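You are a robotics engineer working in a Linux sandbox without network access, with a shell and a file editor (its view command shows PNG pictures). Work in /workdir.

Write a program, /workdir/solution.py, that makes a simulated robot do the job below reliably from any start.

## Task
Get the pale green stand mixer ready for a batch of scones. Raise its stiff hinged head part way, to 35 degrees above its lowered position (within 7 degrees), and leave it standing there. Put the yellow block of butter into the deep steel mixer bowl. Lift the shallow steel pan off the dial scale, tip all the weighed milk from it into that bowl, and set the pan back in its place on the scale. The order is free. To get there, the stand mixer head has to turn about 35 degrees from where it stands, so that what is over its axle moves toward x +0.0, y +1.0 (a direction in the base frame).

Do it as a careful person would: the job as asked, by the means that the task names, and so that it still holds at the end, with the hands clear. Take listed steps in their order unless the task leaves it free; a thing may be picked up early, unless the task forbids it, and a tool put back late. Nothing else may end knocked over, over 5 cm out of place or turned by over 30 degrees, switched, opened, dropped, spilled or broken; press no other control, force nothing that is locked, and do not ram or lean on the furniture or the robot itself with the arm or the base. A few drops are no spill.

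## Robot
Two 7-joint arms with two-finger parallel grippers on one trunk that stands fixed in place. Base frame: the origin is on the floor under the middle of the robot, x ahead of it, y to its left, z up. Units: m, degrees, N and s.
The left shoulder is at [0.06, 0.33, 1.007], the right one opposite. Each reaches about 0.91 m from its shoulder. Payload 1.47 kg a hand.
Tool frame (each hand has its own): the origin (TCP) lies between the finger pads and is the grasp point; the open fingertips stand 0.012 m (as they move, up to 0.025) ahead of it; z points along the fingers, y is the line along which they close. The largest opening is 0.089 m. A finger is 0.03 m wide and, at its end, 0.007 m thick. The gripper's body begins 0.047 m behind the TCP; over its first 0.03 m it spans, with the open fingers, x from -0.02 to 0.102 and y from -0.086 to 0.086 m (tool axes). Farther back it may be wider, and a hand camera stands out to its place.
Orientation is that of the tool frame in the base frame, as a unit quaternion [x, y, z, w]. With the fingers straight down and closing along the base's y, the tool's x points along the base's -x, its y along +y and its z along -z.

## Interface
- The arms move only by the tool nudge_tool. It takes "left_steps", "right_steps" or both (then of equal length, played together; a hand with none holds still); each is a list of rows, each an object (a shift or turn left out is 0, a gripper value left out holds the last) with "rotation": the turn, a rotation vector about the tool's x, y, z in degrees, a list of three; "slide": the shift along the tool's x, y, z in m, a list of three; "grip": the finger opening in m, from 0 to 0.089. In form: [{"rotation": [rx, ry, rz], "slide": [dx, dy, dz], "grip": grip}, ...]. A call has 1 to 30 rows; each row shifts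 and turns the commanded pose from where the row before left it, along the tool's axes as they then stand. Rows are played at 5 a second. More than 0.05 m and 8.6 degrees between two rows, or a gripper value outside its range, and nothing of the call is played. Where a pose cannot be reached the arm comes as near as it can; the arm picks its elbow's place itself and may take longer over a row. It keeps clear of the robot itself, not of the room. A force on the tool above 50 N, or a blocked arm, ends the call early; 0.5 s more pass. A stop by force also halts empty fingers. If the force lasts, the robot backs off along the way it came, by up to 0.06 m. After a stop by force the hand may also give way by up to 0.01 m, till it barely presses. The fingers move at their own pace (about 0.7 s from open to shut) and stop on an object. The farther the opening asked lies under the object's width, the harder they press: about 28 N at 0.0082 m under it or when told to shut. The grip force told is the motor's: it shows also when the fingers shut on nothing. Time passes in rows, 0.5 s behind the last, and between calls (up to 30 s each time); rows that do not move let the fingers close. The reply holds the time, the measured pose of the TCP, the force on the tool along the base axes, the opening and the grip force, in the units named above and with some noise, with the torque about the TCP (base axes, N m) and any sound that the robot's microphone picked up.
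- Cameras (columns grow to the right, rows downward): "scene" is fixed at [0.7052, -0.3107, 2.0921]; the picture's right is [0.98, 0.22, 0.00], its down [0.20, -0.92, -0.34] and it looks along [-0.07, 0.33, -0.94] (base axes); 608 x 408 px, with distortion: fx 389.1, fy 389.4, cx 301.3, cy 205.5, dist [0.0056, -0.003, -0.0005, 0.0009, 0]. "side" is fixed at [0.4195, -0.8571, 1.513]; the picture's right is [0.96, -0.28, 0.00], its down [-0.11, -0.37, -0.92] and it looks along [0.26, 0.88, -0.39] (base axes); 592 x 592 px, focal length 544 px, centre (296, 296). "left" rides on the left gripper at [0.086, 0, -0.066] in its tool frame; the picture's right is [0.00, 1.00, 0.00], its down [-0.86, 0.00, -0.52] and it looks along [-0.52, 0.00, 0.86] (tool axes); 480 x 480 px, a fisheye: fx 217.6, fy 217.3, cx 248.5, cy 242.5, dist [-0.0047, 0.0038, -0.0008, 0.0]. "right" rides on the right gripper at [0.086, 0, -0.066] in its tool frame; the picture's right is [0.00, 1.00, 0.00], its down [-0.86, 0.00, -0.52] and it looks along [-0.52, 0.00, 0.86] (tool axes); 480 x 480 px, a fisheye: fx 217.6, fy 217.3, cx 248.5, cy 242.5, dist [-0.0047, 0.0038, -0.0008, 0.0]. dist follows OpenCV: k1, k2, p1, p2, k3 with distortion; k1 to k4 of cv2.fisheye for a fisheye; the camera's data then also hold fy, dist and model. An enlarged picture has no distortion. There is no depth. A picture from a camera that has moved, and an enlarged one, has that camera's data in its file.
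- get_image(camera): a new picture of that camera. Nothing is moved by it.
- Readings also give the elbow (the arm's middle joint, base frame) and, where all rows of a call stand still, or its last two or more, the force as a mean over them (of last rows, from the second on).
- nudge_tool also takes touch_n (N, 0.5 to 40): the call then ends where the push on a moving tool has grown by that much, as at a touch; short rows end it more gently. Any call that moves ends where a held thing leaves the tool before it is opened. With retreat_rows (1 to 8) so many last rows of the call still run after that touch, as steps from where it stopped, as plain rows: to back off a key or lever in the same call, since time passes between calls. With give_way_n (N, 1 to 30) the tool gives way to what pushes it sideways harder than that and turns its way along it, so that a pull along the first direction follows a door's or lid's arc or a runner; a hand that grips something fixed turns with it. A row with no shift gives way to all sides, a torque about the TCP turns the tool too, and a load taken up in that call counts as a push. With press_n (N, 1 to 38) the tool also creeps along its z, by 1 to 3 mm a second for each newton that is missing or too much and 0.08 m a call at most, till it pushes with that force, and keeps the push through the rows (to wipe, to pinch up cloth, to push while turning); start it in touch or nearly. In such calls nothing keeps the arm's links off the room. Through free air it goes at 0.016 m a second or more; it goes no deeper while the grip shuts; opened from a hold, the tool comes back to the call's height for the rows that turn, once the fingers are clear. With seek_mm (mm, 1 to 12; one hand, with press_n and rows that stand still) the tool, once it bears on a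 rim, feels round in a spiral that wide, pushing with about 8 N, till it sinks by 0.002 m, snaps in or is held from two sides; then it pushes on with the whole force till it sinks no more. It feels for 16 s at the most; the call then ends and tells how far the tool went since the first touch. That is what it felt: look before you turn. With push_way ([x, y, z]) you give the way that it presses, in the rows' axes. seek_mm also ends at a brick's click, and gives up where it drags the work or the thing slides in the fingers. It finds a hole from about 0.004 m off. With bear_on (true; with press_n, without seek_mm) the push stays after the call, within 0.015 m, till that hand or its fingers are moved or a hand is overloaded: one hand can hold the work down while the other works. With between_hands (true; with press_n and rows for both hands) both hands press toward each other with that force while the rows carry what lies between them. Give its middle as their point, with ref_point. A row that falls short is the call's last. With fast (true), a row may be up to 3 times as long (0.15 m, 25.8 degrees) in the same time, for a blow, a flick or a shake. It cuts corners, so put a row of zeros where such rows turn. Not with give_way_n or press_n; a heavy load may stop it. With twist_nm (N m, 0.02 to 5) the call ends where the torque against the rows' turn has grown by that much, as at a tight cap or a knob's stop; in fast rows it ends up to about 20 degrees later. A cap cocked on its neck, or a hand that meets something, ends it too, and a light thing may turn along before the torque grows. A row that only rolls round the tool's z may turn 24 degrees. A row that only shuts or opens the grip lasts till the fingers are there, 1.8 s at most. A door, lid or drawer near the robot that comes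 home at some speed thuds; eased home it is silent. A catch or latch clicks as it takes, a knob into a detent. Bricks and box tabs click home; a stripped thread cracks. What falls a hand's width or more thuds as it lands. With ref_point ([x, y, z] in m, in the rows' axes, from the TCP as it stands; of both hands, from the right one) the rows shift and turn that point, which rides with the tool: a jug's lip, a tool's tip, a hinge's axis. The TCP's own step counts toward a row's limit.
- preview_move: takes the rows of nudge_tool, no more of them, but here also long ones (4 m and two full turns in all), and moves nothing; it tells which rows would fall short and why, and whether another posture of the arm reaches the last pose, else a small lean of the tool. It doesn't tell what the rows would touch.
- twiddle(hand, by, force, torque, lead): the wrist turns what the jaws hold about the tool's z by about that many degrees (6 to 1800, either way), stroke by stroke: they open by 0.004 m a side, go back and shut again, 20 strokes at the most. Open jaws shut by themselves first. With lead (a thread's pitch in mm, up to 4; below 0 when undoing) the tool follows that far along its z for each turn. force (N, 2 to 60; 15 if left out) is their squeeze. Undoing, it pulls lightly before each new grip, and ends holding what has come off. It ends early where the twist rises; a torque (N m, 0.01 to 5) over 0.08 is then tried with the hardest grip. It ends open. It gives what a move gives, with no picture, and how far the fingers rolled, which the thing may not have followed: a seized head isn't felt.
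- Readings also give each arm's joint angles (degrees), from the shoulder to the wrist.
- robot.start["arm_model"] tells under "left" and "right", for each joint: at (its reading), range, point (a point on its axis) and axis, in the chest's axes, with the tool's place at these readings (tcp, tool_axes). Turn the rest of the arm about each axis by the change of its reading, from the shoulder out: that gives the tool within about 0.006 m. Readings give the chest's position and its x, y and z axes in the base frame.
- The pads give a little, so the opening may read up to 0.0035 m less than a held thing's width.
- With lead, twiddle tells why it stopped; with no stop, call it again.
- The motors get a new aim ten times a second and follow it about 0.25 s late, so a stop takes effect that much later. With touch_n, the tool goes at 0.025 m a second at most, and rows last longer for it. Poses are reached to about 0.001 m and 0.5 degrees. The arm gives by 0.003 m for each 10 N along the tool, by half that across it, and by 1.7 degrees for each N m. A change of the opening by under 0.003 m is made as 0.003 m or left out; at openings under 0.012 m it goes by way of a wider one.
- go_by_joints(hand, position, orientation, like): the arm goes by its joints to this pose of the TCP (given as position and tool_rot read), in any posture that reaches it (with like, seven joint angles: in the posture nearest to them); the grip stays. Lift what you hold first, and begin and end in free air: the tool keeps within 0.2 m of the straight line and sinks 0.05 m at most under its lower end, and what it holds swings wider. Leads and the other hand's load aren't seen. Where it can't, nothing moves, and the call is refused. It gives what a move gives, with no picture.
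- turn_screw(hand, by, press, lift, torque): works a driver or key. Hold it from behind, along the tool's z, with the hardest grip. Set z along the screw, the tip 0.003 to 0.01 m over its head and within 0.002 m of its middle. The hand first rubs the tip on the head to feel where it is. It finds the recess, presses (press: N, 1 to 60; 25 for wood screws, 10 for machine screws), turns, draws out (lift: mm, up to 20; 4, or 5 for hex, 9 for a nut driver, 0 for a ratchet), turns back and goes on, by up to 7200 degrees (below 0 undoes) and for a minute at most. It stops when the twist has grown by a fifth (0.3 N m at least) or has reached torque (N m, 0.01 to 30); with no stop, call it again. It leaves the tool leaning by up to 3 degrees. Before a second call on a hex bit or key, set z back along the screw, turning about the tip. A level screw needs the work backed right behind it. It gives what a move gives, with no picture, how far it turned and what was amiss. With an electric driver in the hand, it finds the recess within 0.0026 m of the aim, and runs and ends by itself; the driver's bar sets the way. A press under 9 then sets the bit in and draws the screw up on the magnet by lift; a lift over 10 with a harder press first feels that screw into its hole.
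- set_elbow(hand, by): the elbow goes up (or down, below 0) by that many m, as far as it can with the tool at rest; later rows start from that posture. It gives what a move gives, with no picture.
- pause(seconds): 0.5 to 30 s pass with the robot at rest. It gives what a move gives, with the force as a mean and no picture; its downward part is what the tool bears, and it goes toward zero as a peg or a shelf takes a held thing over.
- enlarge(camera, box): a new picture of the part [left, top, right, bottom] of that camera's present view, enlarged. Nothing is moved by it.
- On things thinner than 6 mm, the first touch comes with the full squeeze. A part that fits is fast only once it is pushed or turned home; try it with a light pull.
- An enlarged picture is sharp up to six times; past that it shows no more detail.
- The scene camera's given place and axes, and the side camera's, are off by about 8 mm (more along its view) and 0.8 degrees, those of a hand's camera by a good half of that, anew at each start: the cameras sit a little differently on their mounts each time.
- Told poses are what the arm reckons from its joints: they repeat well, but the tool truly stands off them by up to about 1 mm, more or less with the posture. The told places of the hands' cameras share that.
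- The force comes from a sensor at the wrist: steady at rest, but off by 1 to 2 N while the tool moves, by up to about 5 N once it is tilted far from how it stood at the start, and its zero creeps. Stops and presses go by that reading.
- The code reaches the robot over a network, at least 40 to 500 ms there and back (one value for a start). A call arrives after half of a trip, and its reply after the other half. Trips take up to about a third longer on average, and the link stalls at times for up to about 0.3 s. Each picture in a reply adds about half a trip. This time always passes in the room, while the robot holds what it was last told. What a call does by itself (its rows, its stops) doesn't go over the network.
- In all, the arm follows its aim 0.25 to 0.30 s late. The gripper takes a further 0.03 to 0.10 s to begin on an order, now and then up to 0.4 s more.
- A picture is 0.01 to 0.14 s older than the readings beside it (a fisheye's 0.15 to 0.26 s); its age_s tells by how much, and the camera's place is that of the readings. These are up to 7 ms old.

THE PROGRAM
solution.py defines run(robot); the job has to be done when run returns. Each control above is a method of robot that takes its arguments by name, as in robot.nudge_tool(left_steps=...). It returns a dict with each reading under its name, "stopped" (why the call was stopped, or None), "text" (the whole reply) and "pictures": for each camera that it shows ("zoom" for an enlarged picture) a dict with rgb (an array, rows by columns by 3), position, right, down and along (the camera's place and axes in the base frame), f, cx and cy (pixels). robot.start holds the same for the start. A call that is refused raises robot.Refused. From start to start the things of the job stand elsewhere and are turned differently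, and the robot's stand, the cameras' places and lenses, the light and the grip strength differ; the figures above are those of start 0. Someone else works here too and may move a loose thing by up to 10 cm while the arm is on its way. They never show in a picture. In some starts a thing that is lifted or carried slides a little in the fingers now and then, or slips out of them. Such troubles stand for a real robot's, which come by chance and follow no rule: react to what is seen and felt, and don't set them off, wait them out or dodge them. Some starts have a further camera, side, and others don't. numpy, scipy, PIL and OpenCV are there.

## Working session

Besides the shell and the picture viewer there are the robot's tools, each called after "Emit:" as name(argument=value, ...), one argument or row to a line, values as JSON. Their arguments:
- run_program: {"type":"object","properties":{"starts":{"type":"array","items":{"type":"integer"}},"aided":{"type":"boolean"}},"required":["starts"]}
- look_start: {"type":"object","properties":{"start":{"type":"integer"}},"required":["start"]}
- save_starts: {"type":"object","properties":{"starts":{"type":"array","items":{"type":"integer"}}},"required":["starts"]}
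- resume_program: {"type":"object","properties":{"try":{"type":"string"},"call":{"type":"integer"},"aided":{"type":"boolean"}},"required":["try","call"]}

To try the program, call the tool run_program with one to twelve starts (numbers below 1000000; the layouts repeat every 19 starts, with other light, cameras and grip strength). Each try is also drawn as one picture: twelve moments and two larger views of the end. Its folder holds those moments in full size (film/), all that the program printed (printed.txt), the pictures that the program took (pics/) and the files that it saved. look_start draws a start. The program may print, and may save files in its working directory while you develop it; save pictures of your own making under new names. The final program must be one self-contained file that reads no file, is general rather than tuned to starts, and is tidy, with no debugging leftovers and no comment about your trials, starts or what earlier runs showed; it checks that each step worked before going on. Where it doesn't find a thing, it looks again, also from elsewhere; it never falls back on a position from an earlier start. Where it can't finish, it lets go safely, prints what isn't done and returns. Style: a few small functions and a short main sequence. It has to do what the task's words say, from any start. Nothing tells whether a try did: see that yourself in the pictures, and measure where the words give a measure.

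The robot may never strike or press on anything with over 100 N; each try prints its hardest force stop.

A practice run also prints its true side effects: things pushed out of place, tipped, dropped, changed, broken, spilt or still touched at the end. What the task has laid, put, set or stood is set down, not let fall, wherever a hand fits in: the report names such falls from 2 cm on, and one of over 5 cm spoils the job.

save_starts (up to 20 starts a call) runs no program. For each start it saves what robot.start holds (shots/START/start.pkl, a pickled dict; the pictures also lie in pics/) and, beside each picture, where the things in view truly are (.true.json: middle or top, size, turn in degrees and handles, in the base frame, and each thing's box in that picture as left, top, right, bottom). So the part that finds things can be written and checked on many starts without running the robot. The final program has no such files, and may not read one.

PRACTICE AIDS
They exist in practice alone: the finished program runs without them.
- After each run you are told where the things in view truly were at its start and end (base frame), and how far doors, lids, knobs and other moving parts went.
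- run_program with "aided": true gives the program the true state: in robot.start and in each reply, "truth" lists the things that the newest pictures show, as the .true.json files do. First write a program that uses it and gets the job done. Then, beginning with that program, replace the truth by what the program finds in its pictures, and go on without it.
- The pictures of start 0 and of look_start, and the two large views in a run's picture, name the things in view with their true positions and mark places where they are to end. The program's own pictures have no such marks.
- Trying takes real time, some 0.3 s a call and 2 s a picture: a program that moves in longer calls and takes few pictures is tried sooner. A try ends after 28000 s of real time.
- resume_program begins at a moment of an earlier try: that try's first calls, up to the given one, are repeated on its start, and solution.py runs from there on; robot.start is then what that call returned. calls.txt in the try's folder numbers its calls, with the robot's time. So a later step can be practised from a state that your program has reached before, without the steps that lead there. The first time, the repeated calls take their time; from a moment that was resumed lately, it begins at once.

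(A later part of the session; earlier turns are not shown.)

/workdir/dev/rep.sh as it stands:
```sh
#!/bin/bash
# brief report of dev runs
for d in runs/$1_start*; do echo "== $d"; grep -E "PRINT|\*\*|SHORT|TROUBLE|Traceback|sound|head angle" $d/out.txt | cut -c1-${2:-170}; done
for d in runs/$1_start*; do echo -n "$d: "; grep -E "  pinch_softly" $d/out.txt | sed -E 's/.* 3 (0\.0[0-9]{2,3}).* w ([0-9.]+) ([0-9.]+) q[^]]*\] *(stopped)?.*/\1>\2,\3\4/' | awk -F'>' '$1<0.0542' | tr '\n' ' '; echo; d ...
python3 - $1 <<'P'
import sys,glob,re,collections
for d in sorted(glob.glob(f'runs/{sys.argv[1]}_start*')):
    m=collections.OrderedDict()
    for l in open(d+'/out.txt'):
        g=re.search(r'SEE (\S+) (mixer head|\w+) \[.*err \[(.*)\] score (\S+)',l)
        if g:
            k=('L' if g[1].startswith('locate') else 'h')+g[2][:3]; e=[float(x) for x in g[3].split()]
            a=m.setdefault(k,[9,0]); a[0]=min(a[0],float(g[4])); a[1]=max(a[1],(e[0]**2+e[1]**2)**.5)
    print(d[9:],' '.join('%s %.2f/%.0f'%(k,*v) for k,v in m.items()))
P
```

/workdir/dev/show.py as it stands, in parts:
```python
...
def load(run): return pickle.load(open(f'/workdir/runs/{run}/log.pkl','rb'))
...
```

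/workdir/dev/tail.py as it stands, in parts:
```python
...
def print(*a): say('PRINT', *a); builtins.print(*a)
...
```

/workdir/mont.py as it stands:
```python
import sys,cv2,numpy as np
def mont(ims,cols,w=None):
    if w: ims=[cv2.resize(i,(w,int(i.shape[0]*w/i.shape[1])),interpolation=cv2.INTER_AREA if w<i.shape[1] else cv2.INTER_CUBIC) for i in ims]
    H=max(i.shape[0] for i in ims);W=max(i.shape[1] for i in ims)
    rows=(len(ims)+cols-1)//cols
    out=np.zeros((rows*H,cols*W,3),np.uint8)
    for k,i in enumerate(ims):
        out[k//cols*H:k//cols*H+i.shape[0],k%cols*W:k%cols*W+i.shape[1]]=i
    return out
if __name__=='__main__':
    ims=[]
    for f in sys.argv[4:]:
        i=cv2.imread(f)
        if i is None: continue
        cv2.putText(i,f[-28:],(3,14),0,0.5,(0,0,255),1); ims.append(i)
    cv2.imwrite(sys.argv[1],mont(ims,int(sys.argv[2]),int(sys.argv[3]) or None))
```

Emit:
run_program(
  starts=[28,76,9,46,32,1,11,31],
  aided=true,
)

```text
start 28: the program ran to its end; ended at 316 s after 163 calls; force stops 0; side effects: none; picture: runs/026_start28/film.png
truly, at the start (base frame, m): stand mixer head middle [0.544, 0.33, 1.186], turned to -0.0 degrees (shut 0.0, open 50.0); butter middle [0.571, -0.317, 0.918], turned 83.0 degrees; mixer bowl middle [0.539, -0.064, 0.975], turned -46.0 degrees; scale pan middle [0.872, -0.038, 1.147], turned -180.0 degrees; stand mixer speed dial middle [0.617, 0.405, 1.189], turned to 0.0 degrees (shut 0.0, open 120.0); stand mixer beater middle [0.545, 0.25, 1.032], turned to 0.0 degrees (shut 0.0, open 180.0); stand mixer middle [0.545, 0.32, 1.013], turned 0.0 degrees
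truly, at the end (base frame, m): stand mixer head middle [0.543, 0.383, 1.247], turned to 34.4 degrees (shut 0.0, open 50.0); butter middle [0.534, -0.257, 0.95], turned 151.0 degrees; mixer bowl middle [0.537, -0.065, 0.975], turned -44.0 degrees; scale pan middle [0.874, -0.037, 1.147], turned 180.0 degrees; stand mixer beater middle [0.544, 0.229, 1.165], turned to 0.0 degrees (shut 0.0, open 180.0); stand mixer speed dial middle [0.616, 0.445, 1.208], turned to 0.0 degrees (shut 0.0, open 120.0); stand mixer middle [0.545, 0.32, 1.013], turned 0.0 degrees
truly, parts that move: stand mixer head turns from 0 (shut) to 50 (open) degrees: -0 at the start, -0 to 34.4 on the way, 34.4 at the end; stand mixer speed dial turns from 0 (shut) to 120 (open) degrees: 0 at the start, 0 to 0 on the way, 0 at the end; stand mixer beater turns from 0 (shut) to 180 (open) degrees: 0 at the start, 0 to 0 on the way, 0 at the end; dial scale needle turns from -60 (shut) to 380 (open) degrees: 9 at the start, -16 to 10.7 on the way, 0 at the end; dial scale cradle slides from -2 (shut) to 16 (open) mm: 0.4 at the start, -0.7 to 0.4 on the way, 0 at the end
Not done: putting the butter into the bowl (the butter is nowhere to be seen)

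start 76: the program ran to its end; ended at 242 s after 118 calls; force stops 0; side effects: none; picture: runs/026_start76/film.png
truly, at the start (base frame, m): stand mixer head middle [0.544, 0.33, 1.186], turned to -0.0 degrees (shut 0.0, open 50.0); butter middle [0.726, -0.314, 0.918], turned 32.0 degrees; mixer bowl middle [0.528, 0.027, 0.975], turned -178.0 degrees; scale pan middle [0.872, -0.038, 1.147], turned -180.0 degrees; stand mixer speed dial middle [0.617, 0.405, 1.189], turned to 0.0 degrees (shut 0.0, open 120.0); stand mixer beater middle [0.545, 0.25, 1.032], turned to 0.0 degrees (shut 0.0, open 180.0); stand mixer middle [0.545, 0.32, 1.013], turned 0.0 degrees
truly, at the end (base frame, m): stand mixer head middle [0.543, 0.384, 1.248], turned to 35.0 degrees (shut 0.0, open 50.0); butter middle [0.53, 0.016, 0.941], turned 36.0 degrees; mixer bowl middle [0.528, 0.027, 0.975], turned -178.0 degrees; scale pan middle [0.874, -0.041, 1.147], turned 179.0 degrees; stand mixer beater middle [0.544, 0.229, 1.168], turned to 0.0 degrees (shut 0.0, open 180.0); stand mixer speed dial middle [0.616, 0.446, 1.208], turned to 0.0 degrees (shut 0.0, open 120.0); stand mixer middle [0.545, 0.32, 1.013], turned 0.0 degrees
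truly, parts that move: stand mixer head turns from 0 (shut) to 50 (open) degrees: -0 at the start, -0 to 35 on the way, 35 at the end; stand mixer speed dial turns from 0 (shut) to 120 (open) degrees: 0 at the start, 0 to 0 on the way, 0 at the end; stand mixer beater turns from 0 (shut) to 180 (open) degrees: 0 at the start, 0 to 0 on the way, 0 at the end; dial scale needle turns from -60 (shut) to 380 (open) degrees: 9 at the start, -16 to 9 on the way, 0 at the end; dial scale cradle slides from -2 (shut) to 16 (open) mm: 0.4 at the start, -0.7 to 0.4 on the way, 0 at the end

start 9: the program ran to its end; ended at 245 s after 123 calls; force stops 0; side effects: none; picture: runs/026_start9/film.png
truly, at the start (base frame, m): stand mixer head middle [0.544, 0.33, 1.186], turned to -0.0 degrees (shut 0.0, open 50.0); butter middle [0.571, -0.317, 0.918], turned 83.0 degrees; mixer bowl middle [0.539, -0.064, 0.975], turned -46.0 degrees; scale pan middle [0.872, -0.038, 1.147], turned -180.0 degrees; stand mixer speed dial middle [0.617, 0.405, 1.189], turned to 0.0 degrees (shut 0.0, open 120.0); stand mixer beater middle [0.545, 0.25, 1.032], turned to 0.0 degrees (shut 0.0, open 180.0); stand mixer middle [0.545, 0.32, 1.013], turned 0.0 degrees
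truly, at the end (base frame, m): stand mixer head middle [0.543, 0.382, 1.247], turned to 34.2 degrees (shut 0.0, open 50.0); butter middle [0.517, -0.056, 0.937], turned 32.0 degrees; mixer bowl middle [0.539, -0.064, 0.975], turned -46.0 degrees; scale pan middle [0.87, -0.04, 1.147], turned 179.0 degrees; stand mixer beater middle [0.544, 0.229, 1.165], turned to 0.0 degrees (shut 0.0, open 180.0); stand mixer speed dial middle [0.616, 0.445, 1.208], turned to 0.0 degrees (shut 0.0, open 120.0); stand mixer middle [0.545, 0.32, 1.013], turned 0.0 degrees
truly, parts that move: stand mixer head turns from 0 (shut) to 50 (open) degrees: -0 at the start, -0 to 34.2 on the way, 34.2 at the end; stand mixer speed dial turns from 0 (shut) to 120 (open) degrees: 0 at the start, 0 to 0 on the way, 0 at the end; stand mixer beater turns from 0 (shut) to 180 (open) degrees: 0 at the start, 0 to 0 on the way, 0 at the end; dial scale needle turns from -60 (shut) to 380 (open) degrees: 9 at the start, -16 to 9 on the way, -0 at the end; dial scale cradle slides from -2 (shut) to 16 (open) mm: 0.4 at the start, -0.7 to 0.4 on the way, -0 at the end

start 46: the program ran to its end; ended at 229 s after 105 calls; force stops 0; side effects: none; picture: runs/026_start46/film.png
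truly, at the start (base frame, m): stand mixer head middle [0.544, 0.28, 1.186], turned to -0.0 degrees (shut 0.0, open 50.0); butter middle [0.718, -0.283, 0.918], turned -101.0 degrees; mixer bowl middle [0.524, -0.136, 0.975], turned 87.0 degrees; scale pan middle [0.872, -0.088, 1.147], turned -180.0 degrees; stand mixer speed dial middle [0.617, 0.355, 1.189], turned to 0.0 degrees (shut 0.0, open 120.0); stand mixer beater middle [0.545, 0.2, 1.032], turned to 0.0 degrees (shut 0.0, open 180.0); stand mixer middle [0.545, 0.27, 1.013], turned 0.0 degrees
truly, at the end (base frame, m): stand mixer head middle [0.543, 0.332, 1.247], turned to 34.1 degrees (shut 0.0, open 50.0); butter middle [0.513, -0.159, 0.937], turned 20.0 degrees; mixer bowl middle [0.524, -0.136, 0.975], turned 87.0 degrees; scale pan middle [0.871, -0.089, 1.147], turned 180.0 degrees; stand mixer beater middle [0.544, 0.179, 1.164], turned to 0.0 degrees (shut 0.0, open 180.0); stand mixer speed dial middle [0.616, 0.395, 1.208], turned to 0.0 degrees (shut 0.0, open 120.0); stand mixer middle [0.545, 0.27, 1.013], turned 0.0 degrees
truly, parts that move: stand mixer head turns from 0 (shut) to 50 (open) degrees: -0 at the start, -0 to 34.1 on the way, 34.1 at the end; stand mixer speed dial turns from 0 (shut) to 120 (open) degrees: 0 at the start, 0 to 0 on the way, 0 at the end; stand mixer beater turns from 0 (shut) to 180 (open) degrees: 0 at the start, 0 to 0 on the way, 0 at the end; dial scale needle turns from -60 (shut) to 380 (open) degrees: 9 at the start, -16 to 11.3 on the way, 0 at the end; dial scale cradle slides from -2 (shut) to 16 (open) mm: 0.4 at the start, -0.7 to 0.5 on the way, 0 at the end

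start 32: the program ran to its end; ended at 219 s after 105 calls; force stops 0; side effects: none; picture: runs/026_start32/film.png
truly, at the start (base frame, m): stand mixer head middle [0.544, 0.33, 1.186], turned to -0.0 degrees (shut 0.0, open 50.0); butter middle [0.454, -0.29, 0.918], turned -150.0 degrees; mixer bowl middle [0.553, -0.081, 0.975], turned -102.0 degrees; scale pan middle [0.872, -0.038, 1.147], turned -180.0 degrees; stand mixer speed dial middle [0.617, 0.405, 1.189], turned to 0.0 degrees (shut 0.0, open 120.0); stand mixer beater middle [0.545, 0.25, 1.032], turned to 0.0 degrees (shut 0.0, open 180.0); stand mixer middle [0.545, 0.32, 1.013], turned 0.0 degrees
truly, at the end (base frame, m): stand mixer head middle [0.543, 0.384, 1.248], turned to 34.9 degrees (shut 0.0, open 50.0); butter middle [0.548, -0.068, 0.937], turned -151.0 degrees; mixer bowl middle [0.553, -0.081, 0.975], turned -102.0 degrees; scale pan middle [0.874, -0.037, 1.147], turned -179.0 degrees; stand mixer beater middle [0.544, 0.229, 1.167], turned to 0.0 degrees (shut 0.0, open 180.0); stand mixer speed dial middle [0.616, 0.446, 1.208], turned to 0.0 degrees (shut 0.0, open 120.0); stand mixer middle [0.545, 0.32, 1.013], turned 0.0 degrees
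truly, parts that move: stand mixer head turns from 0 (shut) to 50 (open) degrees: -0 at the start, -0 to 34.9 on the way, 34.9 at the end; stand mixer speed dial turns from 0 (shut) to 120 (open) degrees: 0 at the start, 0 to 0 on the way, 0 at the end; stand mixer beater turns from 0 (shut) to 180 (open) degrees: 0 at the start, 0 to 0 on the way, 0 at the end; dial scale needle turns from -60 (shut) to 380 (open) degrees: 9 at the start, -16 to 12.4 on the way, 0 at the end; dial scale cradle slides from -2 (shut) to 16 (open) mm: 0.4 at the start, -0.7 to 0.5 on the way, 0 at the end

start 1: the program ran to its end; ended at 212 s after 102 calls; force stops 0; side effects: spilled 8 ml or g; something was spilt; picture: runs/026_start1/film.png
truly, at the start (base frame, m): stand mixer head middle [0.544, 0.28, 1.186], turned to -0.0 degrees (shut 0.0, open 50.0); butter middle [0.717, -0.385, 0.918], turned -159.0 degrees; mixer bowl middle [0.505, -0.087, 0.975], turned 179.0 degrees; scale pan middle [0.872, -0.088, 1.147], turned -180.0 degrees; stand mixer speed dial middle [0.617, 0.355, 1.189], turned to 0.0 degrees (shut 0.0, open 120.0); stand mixer beater middle [0.545, 0.2, 1.032], turned to 0.0 degrees (shut 0.0, open 180.0); stand mixer middle [0.545, 0.27, 1.013], turned 0.0 degrees
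truly, at the end (base frame, m): stand mixer head middle [0.543, 0.333, 1.247], turned to 34.7 degrees (shut 0.0, open 50.0); butter middle [0.514, -0.092, 0.937], turned -151.0 degrees; mixer bowl middle [0.505, -0.087, 0.975], turned 180.0 degrees; scale pan middle [0.874, -0.087, 1.147], turned 180.0 degrees; stand mixer beater middle [0.544, 0.179, 1.167], turned to 0.0 degrees (shut 0.0, open 180.0); stand mixer speed dial middle [0.616, 0.396, 1.208], turned to 0.0 degrees (shut 0.0, open 120.0); stand mixer middle [0.545, 0.27, 1.013], turned 0.0 degrees
truly, parts that move: stand mixer head turns from 0 (shut) to 50 (open) degrees: -0 at the start, -0 to 34.7 on the way, 34.7 at the end; stand mixer speed dial turns from 0 (shut) to 120 (open) degrees: 0 at the start, 0 to 0 on the way, 0 at the end; stand mixer beater turns from 0 (shut) to 180 (open) degrees: 0 at the start, 0 to 0 on the way, 0 at the end; dial scale needle turns from -60 (shut) to 380 (open) degrees: 9 at the start, -16 to 14.6 on the way, 0 at the end; dial scale cradle slides from -2 (shut) to 16 (open) mm: 0.4 at the start, -0.7 to 0.6 on the way, 0 at the end

start 11: the program ran to its end; ended at 220 s after 109 calls; force stops 0; side effects: none; picture: runs/026_start11/film.png
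truly, at the start (base frame, m): stand mixer head middle [0.831, 0.344, 1.186], turned to -0.0 degrees (shut 0.0, open 50.0); butter middle [0.356, -0.104, 0.918], turned -78.0 degrees; mixer bowl middle [0.538, 0.063, 0.975], turned -91.0 degrees; scale pan middle [0.802, -0.148, 1.147], turned 135.0 degrees
truly, at the end (base frame, m): stand mixer head middle [0.866, 0.382, 1.247], turned to 34.2 degrees (shut 0.0, open 50.0); butter middle [0.53, 0.074, 0.937], turned -137.0 degrees; mixer bowl middle [0.538, 0.063, 0.975], turned -91.0 degrees; scale pan middle [0.801, -0.149, 1.147], turned 135.0 degrees; dial scale cradle middle [0.802, -0.148, 1.12], slid to -0.0 (shut -0.002, open 0.016); stand mixer beater middle [0.758, 0.272, 1.165], turned to 0.0 degrees (shut 0.0, open 180.0)
truly, parts that move: stand mixer head turns from 0 (shut) to 50 (open) degrees: -0 at the start, -0 to 34.2 on the way, 34.2 at the end; stand mixer beater turns from 0 (shut) to 180 (open) degrees: 0 at the start, 0 to 0 on the way, 0 at the end; stand mixer speed dial turns from 0 (shut) to 120 (open) degrees: 0 at the start, 0 to 0 on the way, 0 at the end; dial scale needle turns from -60 (shut) to 380 (open) degrees: 9 at the start, -16 to 10.4 on the way, -0 at the end; dial scale cradle slides from -2 (shut) to 16 (open) mm: 0.4 at the start, -0.7 to 0.4 on the way, -0 at the end; first aid box door turns from 0 (shut) to 110 (open) degrees: 0 at the start, 0 to 0 on the way, 0 at the end

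start 31: the program ran to its end; ended at 228 s after 105 calls; force stops 0; side effects: none; picture: runs/026_start31/film.png
truly, at the start (base frame, m): stand mixer head middle [0.544, 0.28, 1.186], turned to -0.0 degrees (shut 0.0, open 50.0); butter middle [0.559, -0.328, 0.918], turned 72.0 degrees; mixer bowl middle [0.535, -0.055, 0.975], turned -176.0 degrees; scale pan middle [0.872, -0.088, 1.147], turned -180.0 degrees; stand mixer speed dial middle [0.617, 0.355, 1.189], turned to 0.0 degrees (shut 0.0, open 120.0); stand mixer beater middle [0.545, 0.2, 1.032], turned to 0.0 degrees (shut 0.0, open 180.0); stand mixer middle [0.545, 0.27, 1.013], turned 0.0 degrees
truly, at the end (base frame, m): stand mixer head middle [0.543, 0.334, 1.248], turned to 35.2 degrees (shut 0.0, open 50.0); butter middle [0.544, -0.059, 0.937], turned 29.0 degrees; mixer bowl middle [0.535, -0.055, 0.975], turned -176.0 degrees; scale pan middle [0.872, -0.087, 1.147], turned -179.0 degrees; stand mixer beater middle [0.544, 0.179, 1.168], turned to 0.0 degrees (shut 0.0, open 180.0); stand mixer speed dial middle [0.616, 0.396, 1.208], turned to 0.0 degrees (shut 0.0, open 120.0); stand mixer middle [0.545, 0.27, 1.013], turned 0.0 degrees
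truly, parts that move: stand mixer head turns from 0 (shut) to 50 (open) degrees: -0 at the start, -0 to 35.2 on the way, 35.2 at the end; stand mixer speed dial turns from 0 (shut) to 120 (open) degrees: 0 at the start, 0 to 0 on the way, 0 at the end; stand mixer beater turns from 0 (shut) to 180 (open) degrees: 0 at the start, 0 to 0 on the way, 0 at the end; dial scale needle turns from -60 (shut) to 380 (open) degrees: 9 at the start, -16 to 10 on the way, 0 at the end; dial scale cradle slides from -2 (shut) to 16 (open) mm: 0.4 at the start, -0.7 to 0.4 on the way, 0 at the end
```

```bash
cd /workdir; dev/rep.sh 026 200
```

```text
== runs/026_start1
  36.5 SEE head angle 34.75 true 34.7
 191.5   ** scale pan in hand [0.003 0.084 0.1  ] -> [0.002 0.091 0.1  ] yaw 180.0 tilt 4 tcp [ 0.745 -0.119  1.204]
== runs/026_start11
  34.4 SEE head angle 34.5 true 34.2
  69.9   ** butter world [ 0.356 -0.104  0.918] -> [ 0.409 -0.131  0.918] yaw -76.0 tilt 0 tcp [ 0.359 -0.114  0.966]
 163.9   ** scale pan in hand [-0.004  0.085  0.099] -> [-0.006  0.082  0.101] yaw 132.0 tilt 3 tcp [ 0.676 -0.178  1.203]
== runs/026_start28
  45.8 SEE head angle 34.25 true 34.4
  98.4   ** butter in hand [0.009 0.    0.01 ] -> [ 0.01  -0.     0.036] yaw 83.0 tilt 0 tcp [ 0.571 -0.326  1.149]
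 114.4   ** butter in hand [ 0.009 -0.     0.037] -> [ 0.003 -0.001  0.044] yaw 32.0 tilt 24 tcp [ 0.506 -0.064  0.987]
 117.8   ** butter in hand [ 0.003 -0.001  0.044] -> [-0.006 -0.     0.049] yaw 32.0 tilt 43 tcp [ 0.507 -0.065  1.149]
 150.2 TROUBLE lay_in_bowl<put_butter the way into the bowl is blocked
 153.3 TROUBLE put_butter stopped in row 14 (right hand): the held thing left the tool; the commanded pose is now the measured one
 173.0 TROUBLE locate<put_butter the butter is nowhere to be seen
 192.6 TROUBLE locate<put_butter the butter is nowhere to be seen
 212.6 TROUBLE locate<put_butter the butter is nowhere to be seen
 212.6 PRINT Not done: putting the butter into the bowl (the butter is nowhere to be seen)
 277.9   ** scale pan in hand [-0.001  0.083  0.098] -> [0.006 0.089 0.098] yaw -173.0 tilt 65 tcp [ 0.411 -0.131  1.262]
 294.1   ** scale pan in hand [0.005 0.088 0.098] -> [0.001 0.093 0.097] yaw 177.0 tilt 4 tcp [ 0.745 -0.069  1.203]
== runs/026_start31
  38.4 SEE head angle 35.0 true 35.2
 204.1   ** scale pan in hand [-0.001  0.086  0.099] -> [-0.001  0.091  0.098] yaw 179.0 tilt 2 tcp [ 0.743 -0.118  1.204]
== runs/026_start32
  36.7 SEE head angle 35.0 true 34.9
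 109.1   ** butter in hand [ 0.009 -0.     0.009] -> [ 0.012 -0.     0.013] yaw -152.0 tilt 16 tcp [ 0.537 -0.076  0.955]
 165.8   ** scale pan in hand [-0.     0.083  0.098] -> [0.001 0.088 0.098] yaw -163.0 tilt 3 tcp [ 0.49  -0.24   1.323]
== runs/026_start46
  36.9 SEE head angle 34.0 true 34.1
 115.5   ** butter in hand [ 0.009 -0.     0.008] -> [ 0.012 -0.     0.012] yaw 20.0 tilt 16 tcp [ 0.502 -0.164  0.955]
== runs/026_start76
  45.4 SEE head angle 35.0 true 35.0
  86.4   ** butter world [ 0.726 -0.314  0.918] -> [ 0.821 -0.318  0.918] yaw 33.0 tilt 0 tcp [ 0.722 -0.316  0.967]
 204.8   ** scale pan in hand [-0.002  0.084  0.099] -> [0.002 0.088 0.099] yaw -174.0 tilt 66 tcp [ 0.432 -0.048  1.261]
== runs/026_start9
  44.8 SEE head angle 34.75 true 34.2
runs/026_start1: 0.0541>0.0544,1.4 0.0510>0.0529,4.6 
runs/026_start11: 0.0541>0.0544,1.3 0.0510>0.0525,5.0 
runs/026_start28: 0.0541>0.0544,1.4 0.0510>0.0525,4.6 
runs/026_start31: 0.0541>0.0545,0.5 0.0510>0.0524,5.3 
runs/026_start32: 0.0541>0.0544,1.1 0.0510>0.0524,4.7 
runs/026_start46: 0.0541>0.0544,1.2 0.0510>0.0528,3.7 
runs/026_start76: 0.0541>0.0555,4.7 0.0510>0.054,11.8 
runs/026_start9: 0.0541>0.0543,0.6 0.0510>0.0528,0.0stopped 0.0513>0.0517,1.9 0.0482>0.0498,6.7 
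start1 Lmix 0.71/1 hhan 0.66/5 Lbow 0.50/8 Lbut 0.67/12 Lpan 0.65/9 hbut 0.62/2 hbow 0.53/1 hpan 0.43/3
start11 Lmix 0.78/4 hhan 0.66/2 Lbow 0.60/5 Lbut 0.76/2 Lpan 0.64/4 hbut 0.61/3 hbow 0.46/7 hpan 0.49/3
start28 Lmix 0.43/35 hhan 0.65/4 Lbow 0.42/252 Lbut 0.24/539 Lpan 0.71/11 hbut 0.47/2 hbow 0.49/3 hpan 0.46/3
start31 Lmix 0.78/11 hhan 0.68/6 Lbow 0.50/8 Lbut 0.72/14 Lpan 0.68/8 hbut 0.52/3 hbow 0.53/5 hpan 0.50/2
start32 Lmix 0.60/7 hhan 0.68/6 Lbow 0.48/9 Lbut 0.78/9 Lpan 0.61/13 hbut 0.47/3 hbow 0.50/5 hpan 0.44/5
start46 Lmix 0.60/8 hhan 0.64/6 Lbow 0.36/488 Lbut 0.58/7 Lpan 0.55/7 hbut 0.48/2 hbow 0.51/3 hpan 0.42/4
start76 Lmix 0.33/166 hhan 0.68/5 Lbow 0.63/9 Lbut 0.72/12 Lpan 0.61/11 hbut 0.56/5 hbow 0.52/6 hpan 0.50/5
start9 Lmix 0.55/13 hhan 0.68/2 Lbow 0.41/299 Lbut 0.74/15 Lpan 0.58/13 hbut 0.53/2 hbow 0.50/5 hpan 0.46/1
```

View /workdir/runs/026_start28/film.png

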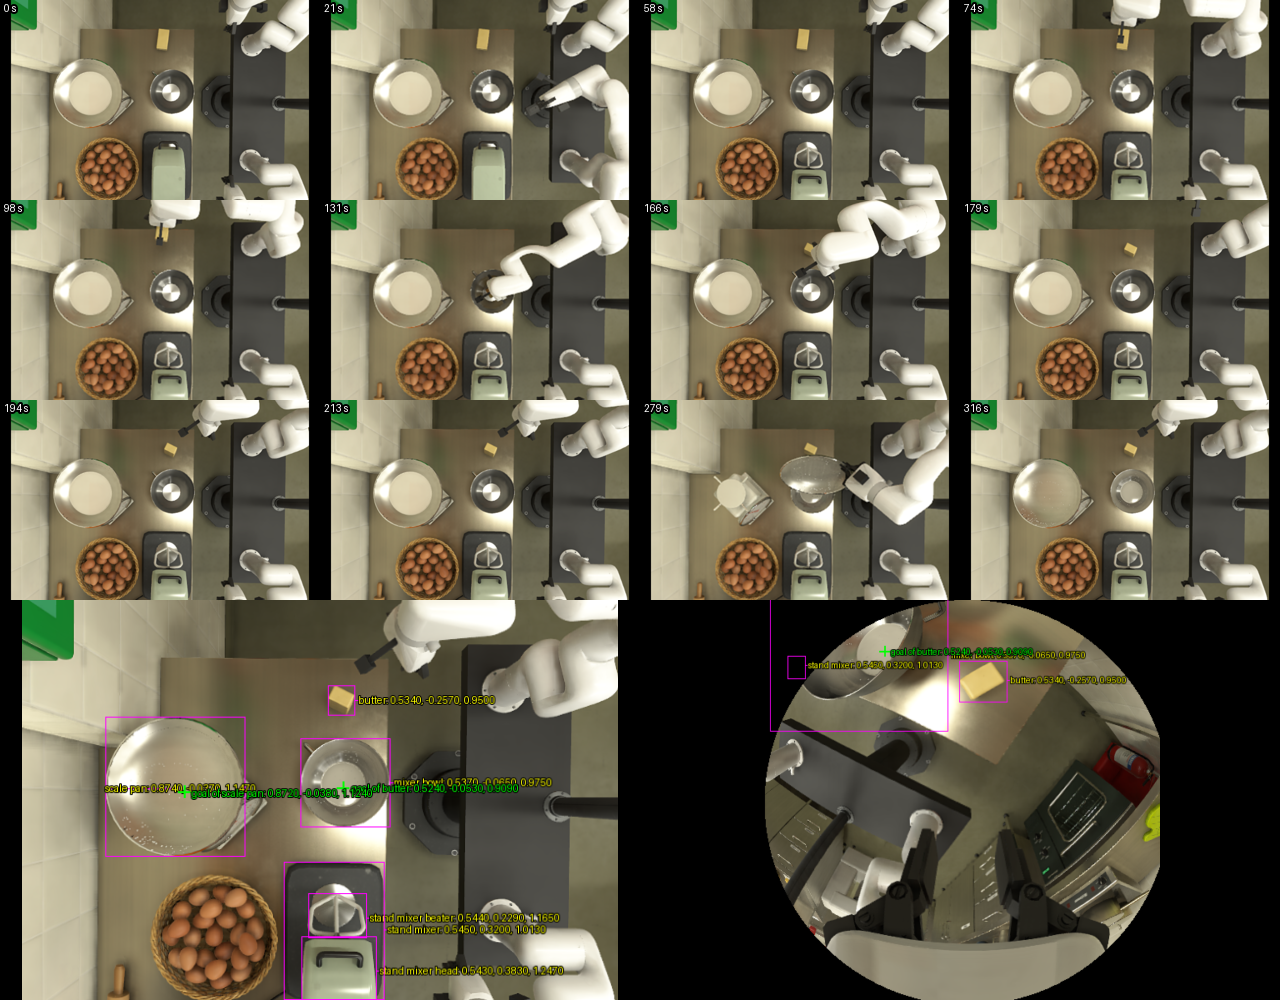

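```bash
cd /workdir; awk '$1>85 && $1<175' runs/026_start28/out.txt | cut -c1-230
```

```text
  85.8    home_in<take_butter<put_butter 1  at [0.5707, -0.3264, 0.9272] F [0.4, 0.0, 0.5] w 0.0888 0.0 q [26, 11, -27, 111, 6, 59, -87]   
  86.8 SEE find<home_in<take_butter<put_butter butter [ 0.572 -0.315  0.918 83.336  0.     0.   ] err [0.9 1.8 0.  0.3] score 0.47
  88.9    pinch_softly<take_butter<put_butter 3 0.0634 at [0.5708, -0.3263, 0.9275] F [0.3, 0.0, 0.2] w 0.0627 0.1 q [25, 11, -27, 111, 6, 59, -87]   
  90.1    pinch_softly<take_butter<put_butter 3 0.060300000000000006 at [0.5708, -0.3263, 0.9275] F [0.4, -0.1, 0.2] w 0.06 0.0 q [25, 11, -27, 111, 6, 59, -87]   
  91.3    pinch_softly<take_butter<put_butter 3 0.0572 at [0.5708, -0.3263, 0.9275] F [0.3, -0.1, 0.2] w 0.0568 0.0 q [25, 11, -27, 111, 6, 59, -87]   
  92.5    pinch_softly<take_butter<put_butter 3 0.0541 at [0.5706, -0.3262, 0.9277] F [-0.6, 0.3, 0.7] w 0.0544 1.4 q [25, 11, -27, 111, 6, 59, -87]   
  93.9    pinch_softly<take_butter<put_butter 3 0.051000000000000004 at [0.5707, -0.3261, 0.9278] F [0.7, -0.2, 0.8] w 0.0525 4.6 q [25, 11, -27, 111, 6, 59, -87]   
  98.4   ** butter in hand [0.009 0.    0.01 ] -> [ 0.01  -0.     0.036] yaw 83.0 tilt 0 tcp [ 0.571 -0.326  1.149]
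  98.4    rise<take_butter<put_butter 14  at [0.5711, -0.3256, 1.1495] F [0.0, 0.0, -2.1] w 0.0525 4.8 q [22, 11, -26, 75, 5, 96, -86]   
 102.8    home_in<lay_in_bowl<put_butter 19  at [0.5089, -0.0704, 1.1607] F [0.0, 0.0, -2.0] w 0.0525 4.8 q [42, 13, -14, 69, 3, 99, -2]   
 103.9 SEE find<home_in<lay_in_bowl<put_butter bowl [ 0.527 -0.053  1.05   0.     0.     0.   ] err [ 0.7 -2.   0.   0. ] score 0.57
 107.5    home_in<lay_in_bowl<put_butter 2  at [0.507, -0.0639, 1.0948] F [0.3, 0.0, -1.8] w 0.0525 4.6 q [42, 9, -13, 86, 2, 85, -1]   
 108.6 SEE find<home_in<lay_in_bowl<put_butter bowl [ 0.526 -0.052  1.05   0.     0.     0.   ] err [ 0.  -1.1  0.   0. ] score 0.54
 114.4   ** butter in hand [ 0.009 -0.     0.037] -> [ 0.003 -0.001  0.044] yaw 32.0 tilt 24 tcp [ 0.506 -0.064  0.987]
 114.4    set_down<lay_in_bowl<put_butter 7  at [0.5064, -0.0641, 0.9872] F [0.6, -0.2, -1.5] w 0.0525 4.4 q [47, 9, -18, 103, 3, 68, -2] stopped in row 6 (right hand): the force on the tool changed by as much as was asked; the co
 117.8   ** butter in hand [ 0.003 -0.001  0.044] -> [-0.006 -0.     0.049] yaw 32.0 tilt 43 tcp [ 0.507 -0.065  1.149]
 117.8    rise<lay_in_bowl<put_butter 14  at [0.5075, -0.0645, 1.1488] F [0.2, 0.2, -2.3] w 0.0525 4.8 q [44, 12, -17, 72, 4, 96, -3]   
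 119.7    home_in<lay_in_bowl<put_butter 6  at [0.5064, -0.0637, 1.1604] F [0.4, -0.2, -2.1] w 0.0525 3.9 q [44, 13, -16, 69, 3, 98, -2]   
 120.7 SEE find<home_in<lay_in_bowl<put_butter bowl [ 0.525 -0.053  1.05   0.     0.     0.   ] err [ 1.1 -1.7  0.   0. ] score 0.54
 124.4    home_in<lay_in_bowl<put_butter 2  at [0.5047, -0.0649, 1.0956] F [0.3, -0.1, -1.7] w 0.0525 4.5 q [45, 8, -16, 86, 2, 86, -2]   
 125.5 SEE find<home_in<lay_in_bowl<put_butter bowl [ 0.525 -0.052  1.05   0.     0.     0.   ] err [ 1.  -0.4  0.   0. ] score 0.49
 130.6    set_down<lay_in_bowl<put_butter 7  at [0.5055, -0.0642, 1.0013] F [0.4, 0.0, -2.5] w 0.0525 4.8 q [44, 9, -14, 101, 2, 71, -2] stopped in row 5 (right hand): the force on the tool changed by as much as was asked; the com
 134.0    rise<lay_in_bowl<put_butter 14  at [0.5048, -0.0646, 1.15] F [-0.3, 0.1, -2.0] w 0.0525 4.3 q [42, 11, -14, 73, 3, 96, -2]   
 135.8    home_in<lay_in_bowl<put_butter 6  at [0.5059, -0.0638, 1.1602] F [0.3, -0.2, -1.8] w 0.0525 4.3 q [42, 13, -14, 68, 3, 99, -2]   
 136.9 SEE find<home_in<lay_in_bowl<put_butter bowl [ 0.525 -0.054  1.05   0.     0.     0.   ] err [ 0.9 -2.   0.   0. ] score 0.54
 140.7    home_in<lay_in_bowl<put_butter 2  at [0.505, -0.0649, 1.0944] F [0.4, -0.1, -2.0] w 0.0525 4.6 q [42, 8, -13, 86, 2, 85, -1]   
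 141.8 SEE find<home_in<lay_in_bowl<put_butter bowl [ 0.525 -0.053  1.05   0.     0.     0.   ] err [ 0.6 -1.   0.   0. ] score 0.49
 146.8    set_down<lay_in_bowl<put_butter 7  at [0.5048, -0.0649, 1.0029] F [0.2, 0.0, -2.0] w 0.0525 4.8 q [42, 8, -12, 101, 2, 71, -1] stopped in row 5 (right hand): the force on the tool changed by as much as was asked; the com
 150.2    rise<lay_in_bowl<put_butter 14  at [0.5046, -0.0653, 1.1504] F [0.2, 0.0, -2.0] w 0.0525 4.0 q [40, 11, -11, 73, 2, 96, -2]   
 150.2 TROUBLE lay_in_bowl<put_butter the way into the bowl is blocked
 153.3    put_butter 19  at [0.5587, -0.2816, 1.1223] F [0.8, 0.0, -0.3] w 0.0509 0.1 q [22, 6, -18, 84, 2, 90, -70] stopped in row 14 (right hand): the held thing left the tool; the commanded pose is now the measured one  ['heard
 153.3 TROUBLE put_butter stopped in row 14 (right hand): the held thing left the tool; the commanded pose is now the measured one
 153.3 SEE locate<put_butter bowl [ 0.526 -0.06   1.05   0.     0.     0.   ] err [ 2.5 -7.5  0.   0. ] score 0.74
 153.3 SEE locate<put_butter butter [ 0.541 -0.254  0.918 67.773  0.     0.   ] err [  6.7   2.6 -32.  -83.2] score 0.38
 159.0    views<locate<put_butter 20  at [0.3303, -0.4, 1.2504] F [0.2, 0.0, -0.1] w 0.0509 0.1 q [20, -29, -19, 93, -10, 114, -91]   
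 159.0 SEE locate<put_butter butter [ 0.541 -0.254  0.918 66.716  0.     0.   ] err [  6.6   2.9 -32.  -84.3] score 0.34
 160.6 SEE locate<put_butter butter [  0.562  -0.247   0.918 -18.77    0.      0.   ] err [ 27.6  10.5 -32.   10.2] score 0.43
 165.9    views<locate<put_butter 21  at [0.4993, -0.1498, 1.2506] F [0.4, 0.0, 0.2] w 0.0509 0.1 q [22, 11, 1, 55, 0, 112, -8]   
 165.9 SEE locate<put_butter butter [ 0.51   0.281  0.918 93.833  0.     0.   ] err [-23.8 538.1 -32.  -57.2] score 0.24
 167.4 SEE locate<put_butter butter [ 0.535 -0.264  0.918 70.619  0.     0.   ] err [  1.5  -6.6 -32.  -80.4] score 0.34
 171.3    views<locate<put_butter 14  at [0.4204, -0.2993, 1.2] F [0.2, 0.0, 0.1] w 0.0509 0.1 q [14, -17, -7, 95, -2, 102, -23]   
 171.3 SEE locate<put_butter butter [ 0.513 -0.308  0.918 58.804  0.     0.   ] err [-20.9 -51.1 -32.   87.8] score 0.35
 173.0 SEE locate<put_butter butter [  0.533  -0.251   0.918 -29.199   0.      0.   ] err [ -1.2   5.8 -32.   -0.2] score 0.42
 173.0 TROUBLE locate<put_butter the butter is nowhere to be seen
 173.0 SEE locate<put_butter bowl [ 0.526 -0.06   1.05   0.     0.     0.   ] err [ 2.6 -7.5  0.   0. ] score 0.74
 173.0 SEE locate<put_butter butter [ 0.513 -0.308  0.918 59.18   0.     0.   ] err [-20.7 -51.2 -32.   88.2] score 0.35
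```

```bash
cd /workdir; awk '$1>125' runs/026_start1/out.txt | cut -c1-230; cat runs/026_start1/printed.txt; ls runs/026_start1 runs/026_start1/film
```

```text
 129.1    home_in<find_place 22  at [0.6845, -0.1397, 1.3041] F [0.3, 0.4, 0.4] w 0.0396 0.1 q [31, 13, -16, 64, 2, 61, -87]   
 130.2 SEE find<home_in<find_place pan [ 0.869 -0.087  1.17  13.     0.     0.   ] err [-3.1  0.8  1.9  0. ] score 0.50
 135.3    home_in<find_place 3  at [0.7046, -0.1245, 1.2071] F [0.3, 0.5, 0.1] w 0.0396 0.1 q [32, 11, -15, 83, 0, 44, -85]   
 136.4 SEE find<home_in<find_place pan [ 0.871 -0.089  1.169 13.     0.     0.   ] err [-0.7 -0.9  1.5  0. ] score 0.48
 136.4 SEE locate<pour_milk bowl [ 0.526 -0.095  1.05   0.     0.     0.   ] err [ 2.7 -7.6  0.   0. ] score 0.50
 139.2    home_in<take_pan<pour_milk 6  at [0.7076, -0.1266, 1.2059] F [0.1, 0.5, 0.2] w 0.0393 0.0 q [32, 12, -15, 82, 0, 44, -85]   
 140.3 SEE find<home_in<take_pan<pour_milk pan [ 0.871 -0.089  1.169 13.     0.     0.   ] err [-1.  -0.8  0.9  0. ] score 0.45
 143.8    home_in<take_pan<pour_milk 2  at [0.7474, -0.1184, 1.1613] F [0.2, 0.6, 0.1] w 0.0396 0.0 q [32, 20, -18, 79, 4, 39, -88]   
 144.9 SEE find<home_in<take_pan<pour_milk pan [ 0.873 -0.088  1.169 13.     0.     0.   ] err [0.9 0.5 0.5 0. ] score 0.43
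 146.9    take_pan<pour_milk 3 0.025 at [0.7471, -0.1182, 1.1612] F [0.2, 0.6, 0.2] w 0.0257 0.0 q [32, 20, -18, 79, 4, 39, -88]   
 148.3    take_pan<pour_milk 3 0.018 at [0.7471, -0.1182, 1.1612] F [0.3, 0.8, 0.2] w 0.0177 0.2 q [32, 20, -18, 79, 4, 39, -88]   
 149.8    take_pan<pour_milk 3 0.013 at [0.7471, -0.1182, 1.1612] F [0.0, 0.5, 0.2] w 0.0124 0.2 q [32, 20, -18, 79, 4, 39, -88]   
 151.3    take_pan<pour_milk 3 0.0 at [0.7472, -0.1182, 1.1616] F [0.3, 0.4, 0.8] w 0.006 27.6 q [32, 20, -18, 80, 4, 38, -88]   
 153.7    take_pan<pour_milk 8  at [0.746, -0.1182, 1.2007] F [0.2, 0.3, -3.2] w 0.0056 27.5 q [31, 21, -17, 71, 4, 46, -88]   
 155.9 FIT grip_on_pan [ 0.605  0.    -0.867  0.01   1.524  0.003] score 0.44 2
 161.6    home_in<tip_pan<pour_milk 23  at [0.4527, -0.27, 1.3242] F [0.1, 0.3, -3.1] w 0.0053 27.7 q [32, -37, -18, 107, 1, 66, -107]   
 162.7 SEE find<home_in<tip_pan<pour_milk bowl [ 0.523 -0.087  1.05   0.     0.     0.   ] err [-0.2 -0.   0.   0. ] score 0.59
 164.2 FIT grip_on_pan [ 2.583  0.    -3.183  0.622 -0.211  0.187] score 0.55 1
 168.5    tip_pan<pour_milk 15  at [0.399, -0.2923, 1.143] F [0.1, 0.2, -3.1] w 0.0053 27.0 q [24, -57, -15, 145, -9, 54, -108]   
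 175.2    tip_pan<pour_milk 30  at [0.4091, -0.1652, 1.2628] F [0.9, 0.8, -2.4] w 0.0053 27.3 q [13, -18, 33, 99, -42, 99, -102]   
 176.2 FIT grip_on_pan [ 2.717  0.    -2.447  1.028 -0.037  0.234] score 0.59 69
 184.1    tip_pan<pour_milk 20  at [0.3978, -0.2945, 1.1947] F [0.2, 0.4, -2.0] w 0.0053 27.0 q [27, -58, -18, 138, -4, 57, -107]   
 185.2 FIT grip_on_pan [ 1.807  0.    -1.853  0.408  0.243  0.163] score 0.56 0
 191.5   ** scale pan in hand [0.003 0.084 0.1  ] -> [0.002 0.091 0.1  ] yaw 180.0 tilt 4 tcp [ 0.745 -0.119  1.204]
 191.5    hover<pour_milk 25  at [0.745, -0.1192, 1.2037] F [0.3, 0.5, -2.1] w 0.0036 25.7 q [30, 20, -15, 72, 3, 46, -87]   
 193.7 FIT grip_on_pan [ 2.99   0.    -4.08   0.149 -3.268  0.145] score 0.49 4
 196.2    hover<leave_pan<return_pan 6  at [0.7447, -0.1182, 1.2063] F [0.1, 0.4, -2.1] w 0.0036 25.6 q [28, 24, -15, 64, 4, 54, -87]   
 200.0    leave_pan<return_pan 2  at [0.7436, -0.1177, 1.1672] F [0.4, 0.5, 0.8] w 0.0036 25.3 q [29, 21, -14, 74, 3, 46, -87] stopped in row 2 (right hand): the force on the tool changed by as much as was asked; the commanded pos
 201.5    leave_pan<return_pan 3 0.04 at [0.7441, -0.1184, 1.1671] F [0.4, 0.5, 0.2] w 0.0399 0.0 q [29, 21, -14, 74, 3, 46, -87]   
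 203.9    leave_pan<return_pan 9  at [0.7078, -0.1259, 1.2139] F [0.4, 0.6, 0.2] w 0.0399 0.1 q [30, 15, -14, 75, 1, 52, -86]   
 205.8    leave_pan<return_pan 6  at [0.7067, -0.1265, 1.2062] F [0.2, 0.5, 0.2] w 0.0399 0.0 q [31, 12, -14, 83, 0, 43, -85]   
 206.9 SEE find<return_pan pan [ 0.873 -0.088  1.17  13.     0.     0.   ] err [-1.  -0.9  1.7  0. ] score 0.51
 212.4     22  at [0.4193, -0.2992, 1.2003] F [0.0, 0.1, -0.3] w 0.0399 0.0 q [26, -18, -16, 96, -5, 102, -20]   
runs/026_start1:
calls.txt
film
film.png
log.pkl
out.txt
pics
printed.txt
solution.py

runs/026_start1/film:
00_0s.png
01_17s.png
02_36s.png
03_50s.png
04_66s.png
05_86s.png
06_98s.png
07_117s.png
08_136s.png
09_154s.png
10_185s.png
11_212s.png
```

View /workdir/runs/026_start1/film.png

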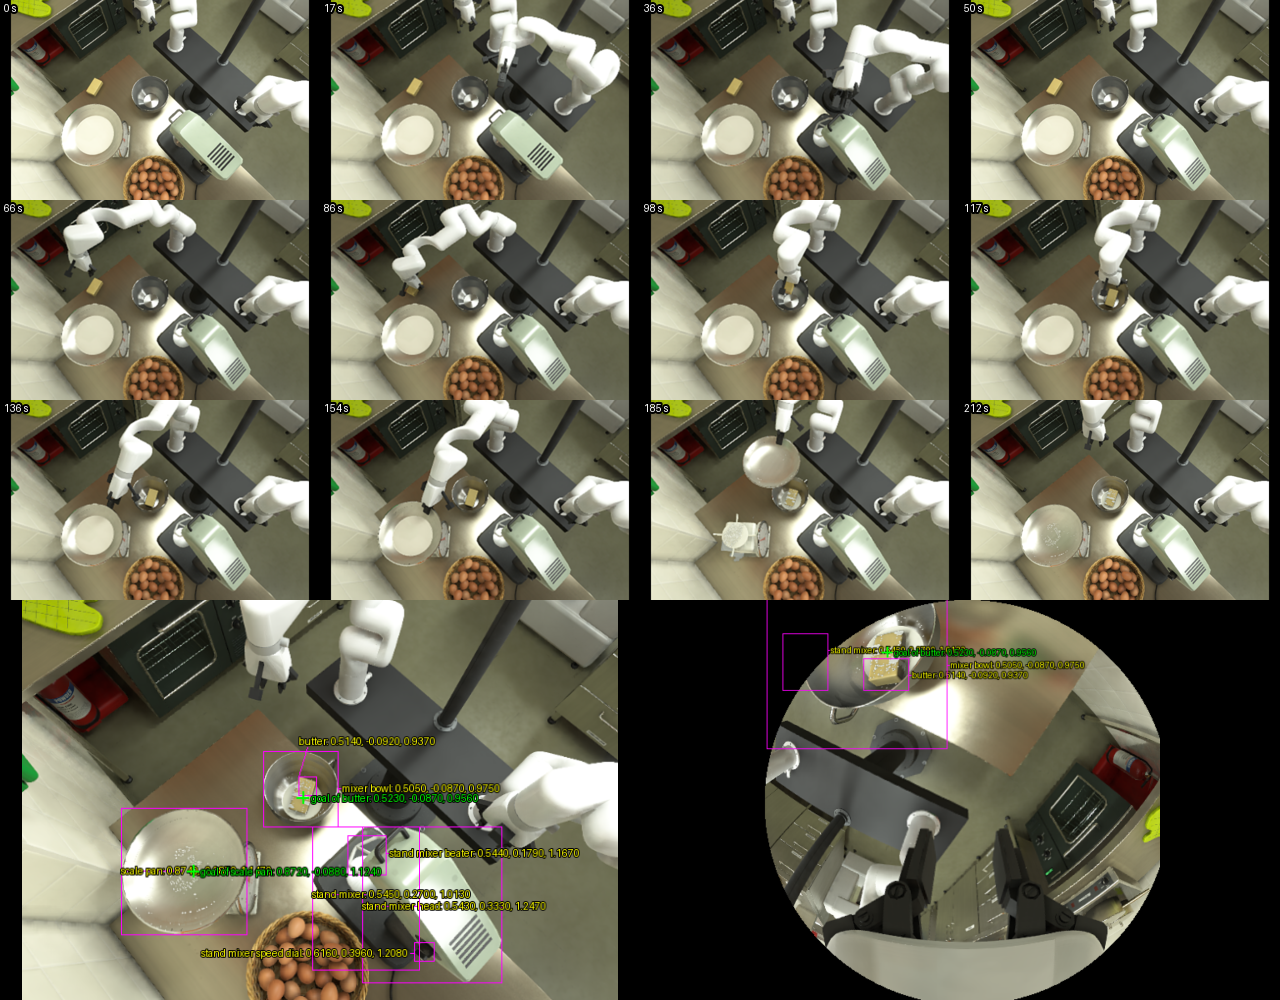

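```bash
cd /workdir; cat dev/show.py; ls runs/026_start1/pics | tr '\n' ' '; python3 - <<'P'
import pickle
L=pickle.load(open('runs/026_start1/log.pkl','rb'))
for i,e in enumerate(L): print(i,round(e['t'],1),e['tag'],list(e['truth'].keys()) if i==len(L)-1 else '')
P
```

```text
import sys,pickle,cv2,numpy as np,glob
sys.path.insert(0,'/workdir')
from mont import mont
def load(run): return pickle.load(open(f'/workdir/runs/{run}/log.pkl','rb'))
if __name__=='__main__':
    ims=[]
    for run in sys.argv[1].split(','):
        for i,e in enumerate(load(run)):
            if any((k.isdigit() and int(k)==i) or (not k.isdigit() and k in e['tag']) for k in sys.argv[2].split(',')):
                im=e['cam']['rgb'][:,:,::-1].copy(); cv2.putText(im,f"{run[4:]} {i} {e['t']:.0f} {e['tag']}",(3,14),0,0.5,(0,0,255),1); ims.append(im)
    cv2.imwrite('/workdir/v/a.png',mont(ims,int(sys.argv[3]),int(sys.argv[4])))
000_left.json 000_left.png 000_right.json 000_right.png 000_scene.json 000_scene.png 000_side.json 000_side.png 001_scene.json 001_scene.png 010_left.json 010_left.png 021_left.json 021_left.png 026_scene.json 026_scene.png 027_scene.json 027_scene.png 028_scene.json 028_scene.png 036_right.json 036_right.png 040_right.json 040_right.png 044_right.json 044_right.png 057_right.json 057_right.png 061_right.json 061_right.png 068_right.json 068_right.png 070_scene.json 070_scene.png 075_right.json 075_right.png 079_right.json 079_right.png 080_scene.json 080_scene.png 083_right.json 083_right.png 087_right.json 087_right.png 096_right.json 096_right.png 100_right.json 100_right.png 102_right.json 102_right.png 107_right.json 107_right.png 112_right.json 112_right.png 116_right.json 116_right.png 126_right.json 126_right.png 0 0.0 views<locate<raise_head 
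1 16.8 home_in<raise_head 
2 36.5 head_angle<head_angle<raise_head 
3 49.1 views<locate<put_butter 
4 49.1 views<locate<put_butter 
5 49.1 views<locate<put_butter 
6 67.3 home_in<take_butter<put_butter 
7 76.0 home_in<take_butter<put_butter 
8 80.1 home_in<take_butter<put_butter 
9 99.1 home_in<lay_in_bowl<put_butter 
10 104.0 home_in<lay_in_bowl<put_butter 
11 117.5 put_butter 
12 122.0 views<locate<find_place 
13 130.2 home_in<find_place 
14 136.4 home_in<find_place 
15 136.4 views<locate<pour_milk 
16 140.3 home_in<take_pan<pour_milk 
17 144.9 home_in<take_pan<pour_milk 
18 155.9 grip_on_pan<tip_pan<pour_milk 
19 162.7 home_in<tip_pan<pour_milk 
20 164.2 grip_on_pan<tip_pan<pour_milk 
21 176.2 grip_on_pan<tip_pan<pour_milk 
22 185.2 grip_on_pan<hover<pour_milk 
23 193.7 grip_on_pan<hover<leave_pan<return_pan 
24 206.9 return_pan ['stand mixer head', 'butter', 'mixer bowl', 'scale pan', 'stand mixer speed dial', 'stand mixer beater', 'stand mixer', 'dial scale needle', 'egg', 'dial scale cradle', 'dial scale', 'blue plasters box']
```

```bash
cd /workdir; python3 dev/show.py 026_start1 18,19,20,21,22,23 3 1500; python3 - <<'P'
import cv2,numpy as np
a=[cv2.imread(f'runs/026_start1/film/{n}.png') for n in ('09_154s','10_185s','11_212s')]
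print(a[0].shape)
cv2.imwrite('v/b.png',np.vstack([cv2.resize(x[60:360,60:420],None,fx=2.5,fy=2.5,interpolation=cv2.INTER_CUBIC) for x in a[::2]]))
P
```

```text
(400, 640, 3)
```

View /workdir/v/a.png

```text
read_image /workdir/v/a.png failed: ret.returncode=1, ret.stderr=b'convert: the picture is 4500x3000 pixels; each side may be at most 4096\n'
```

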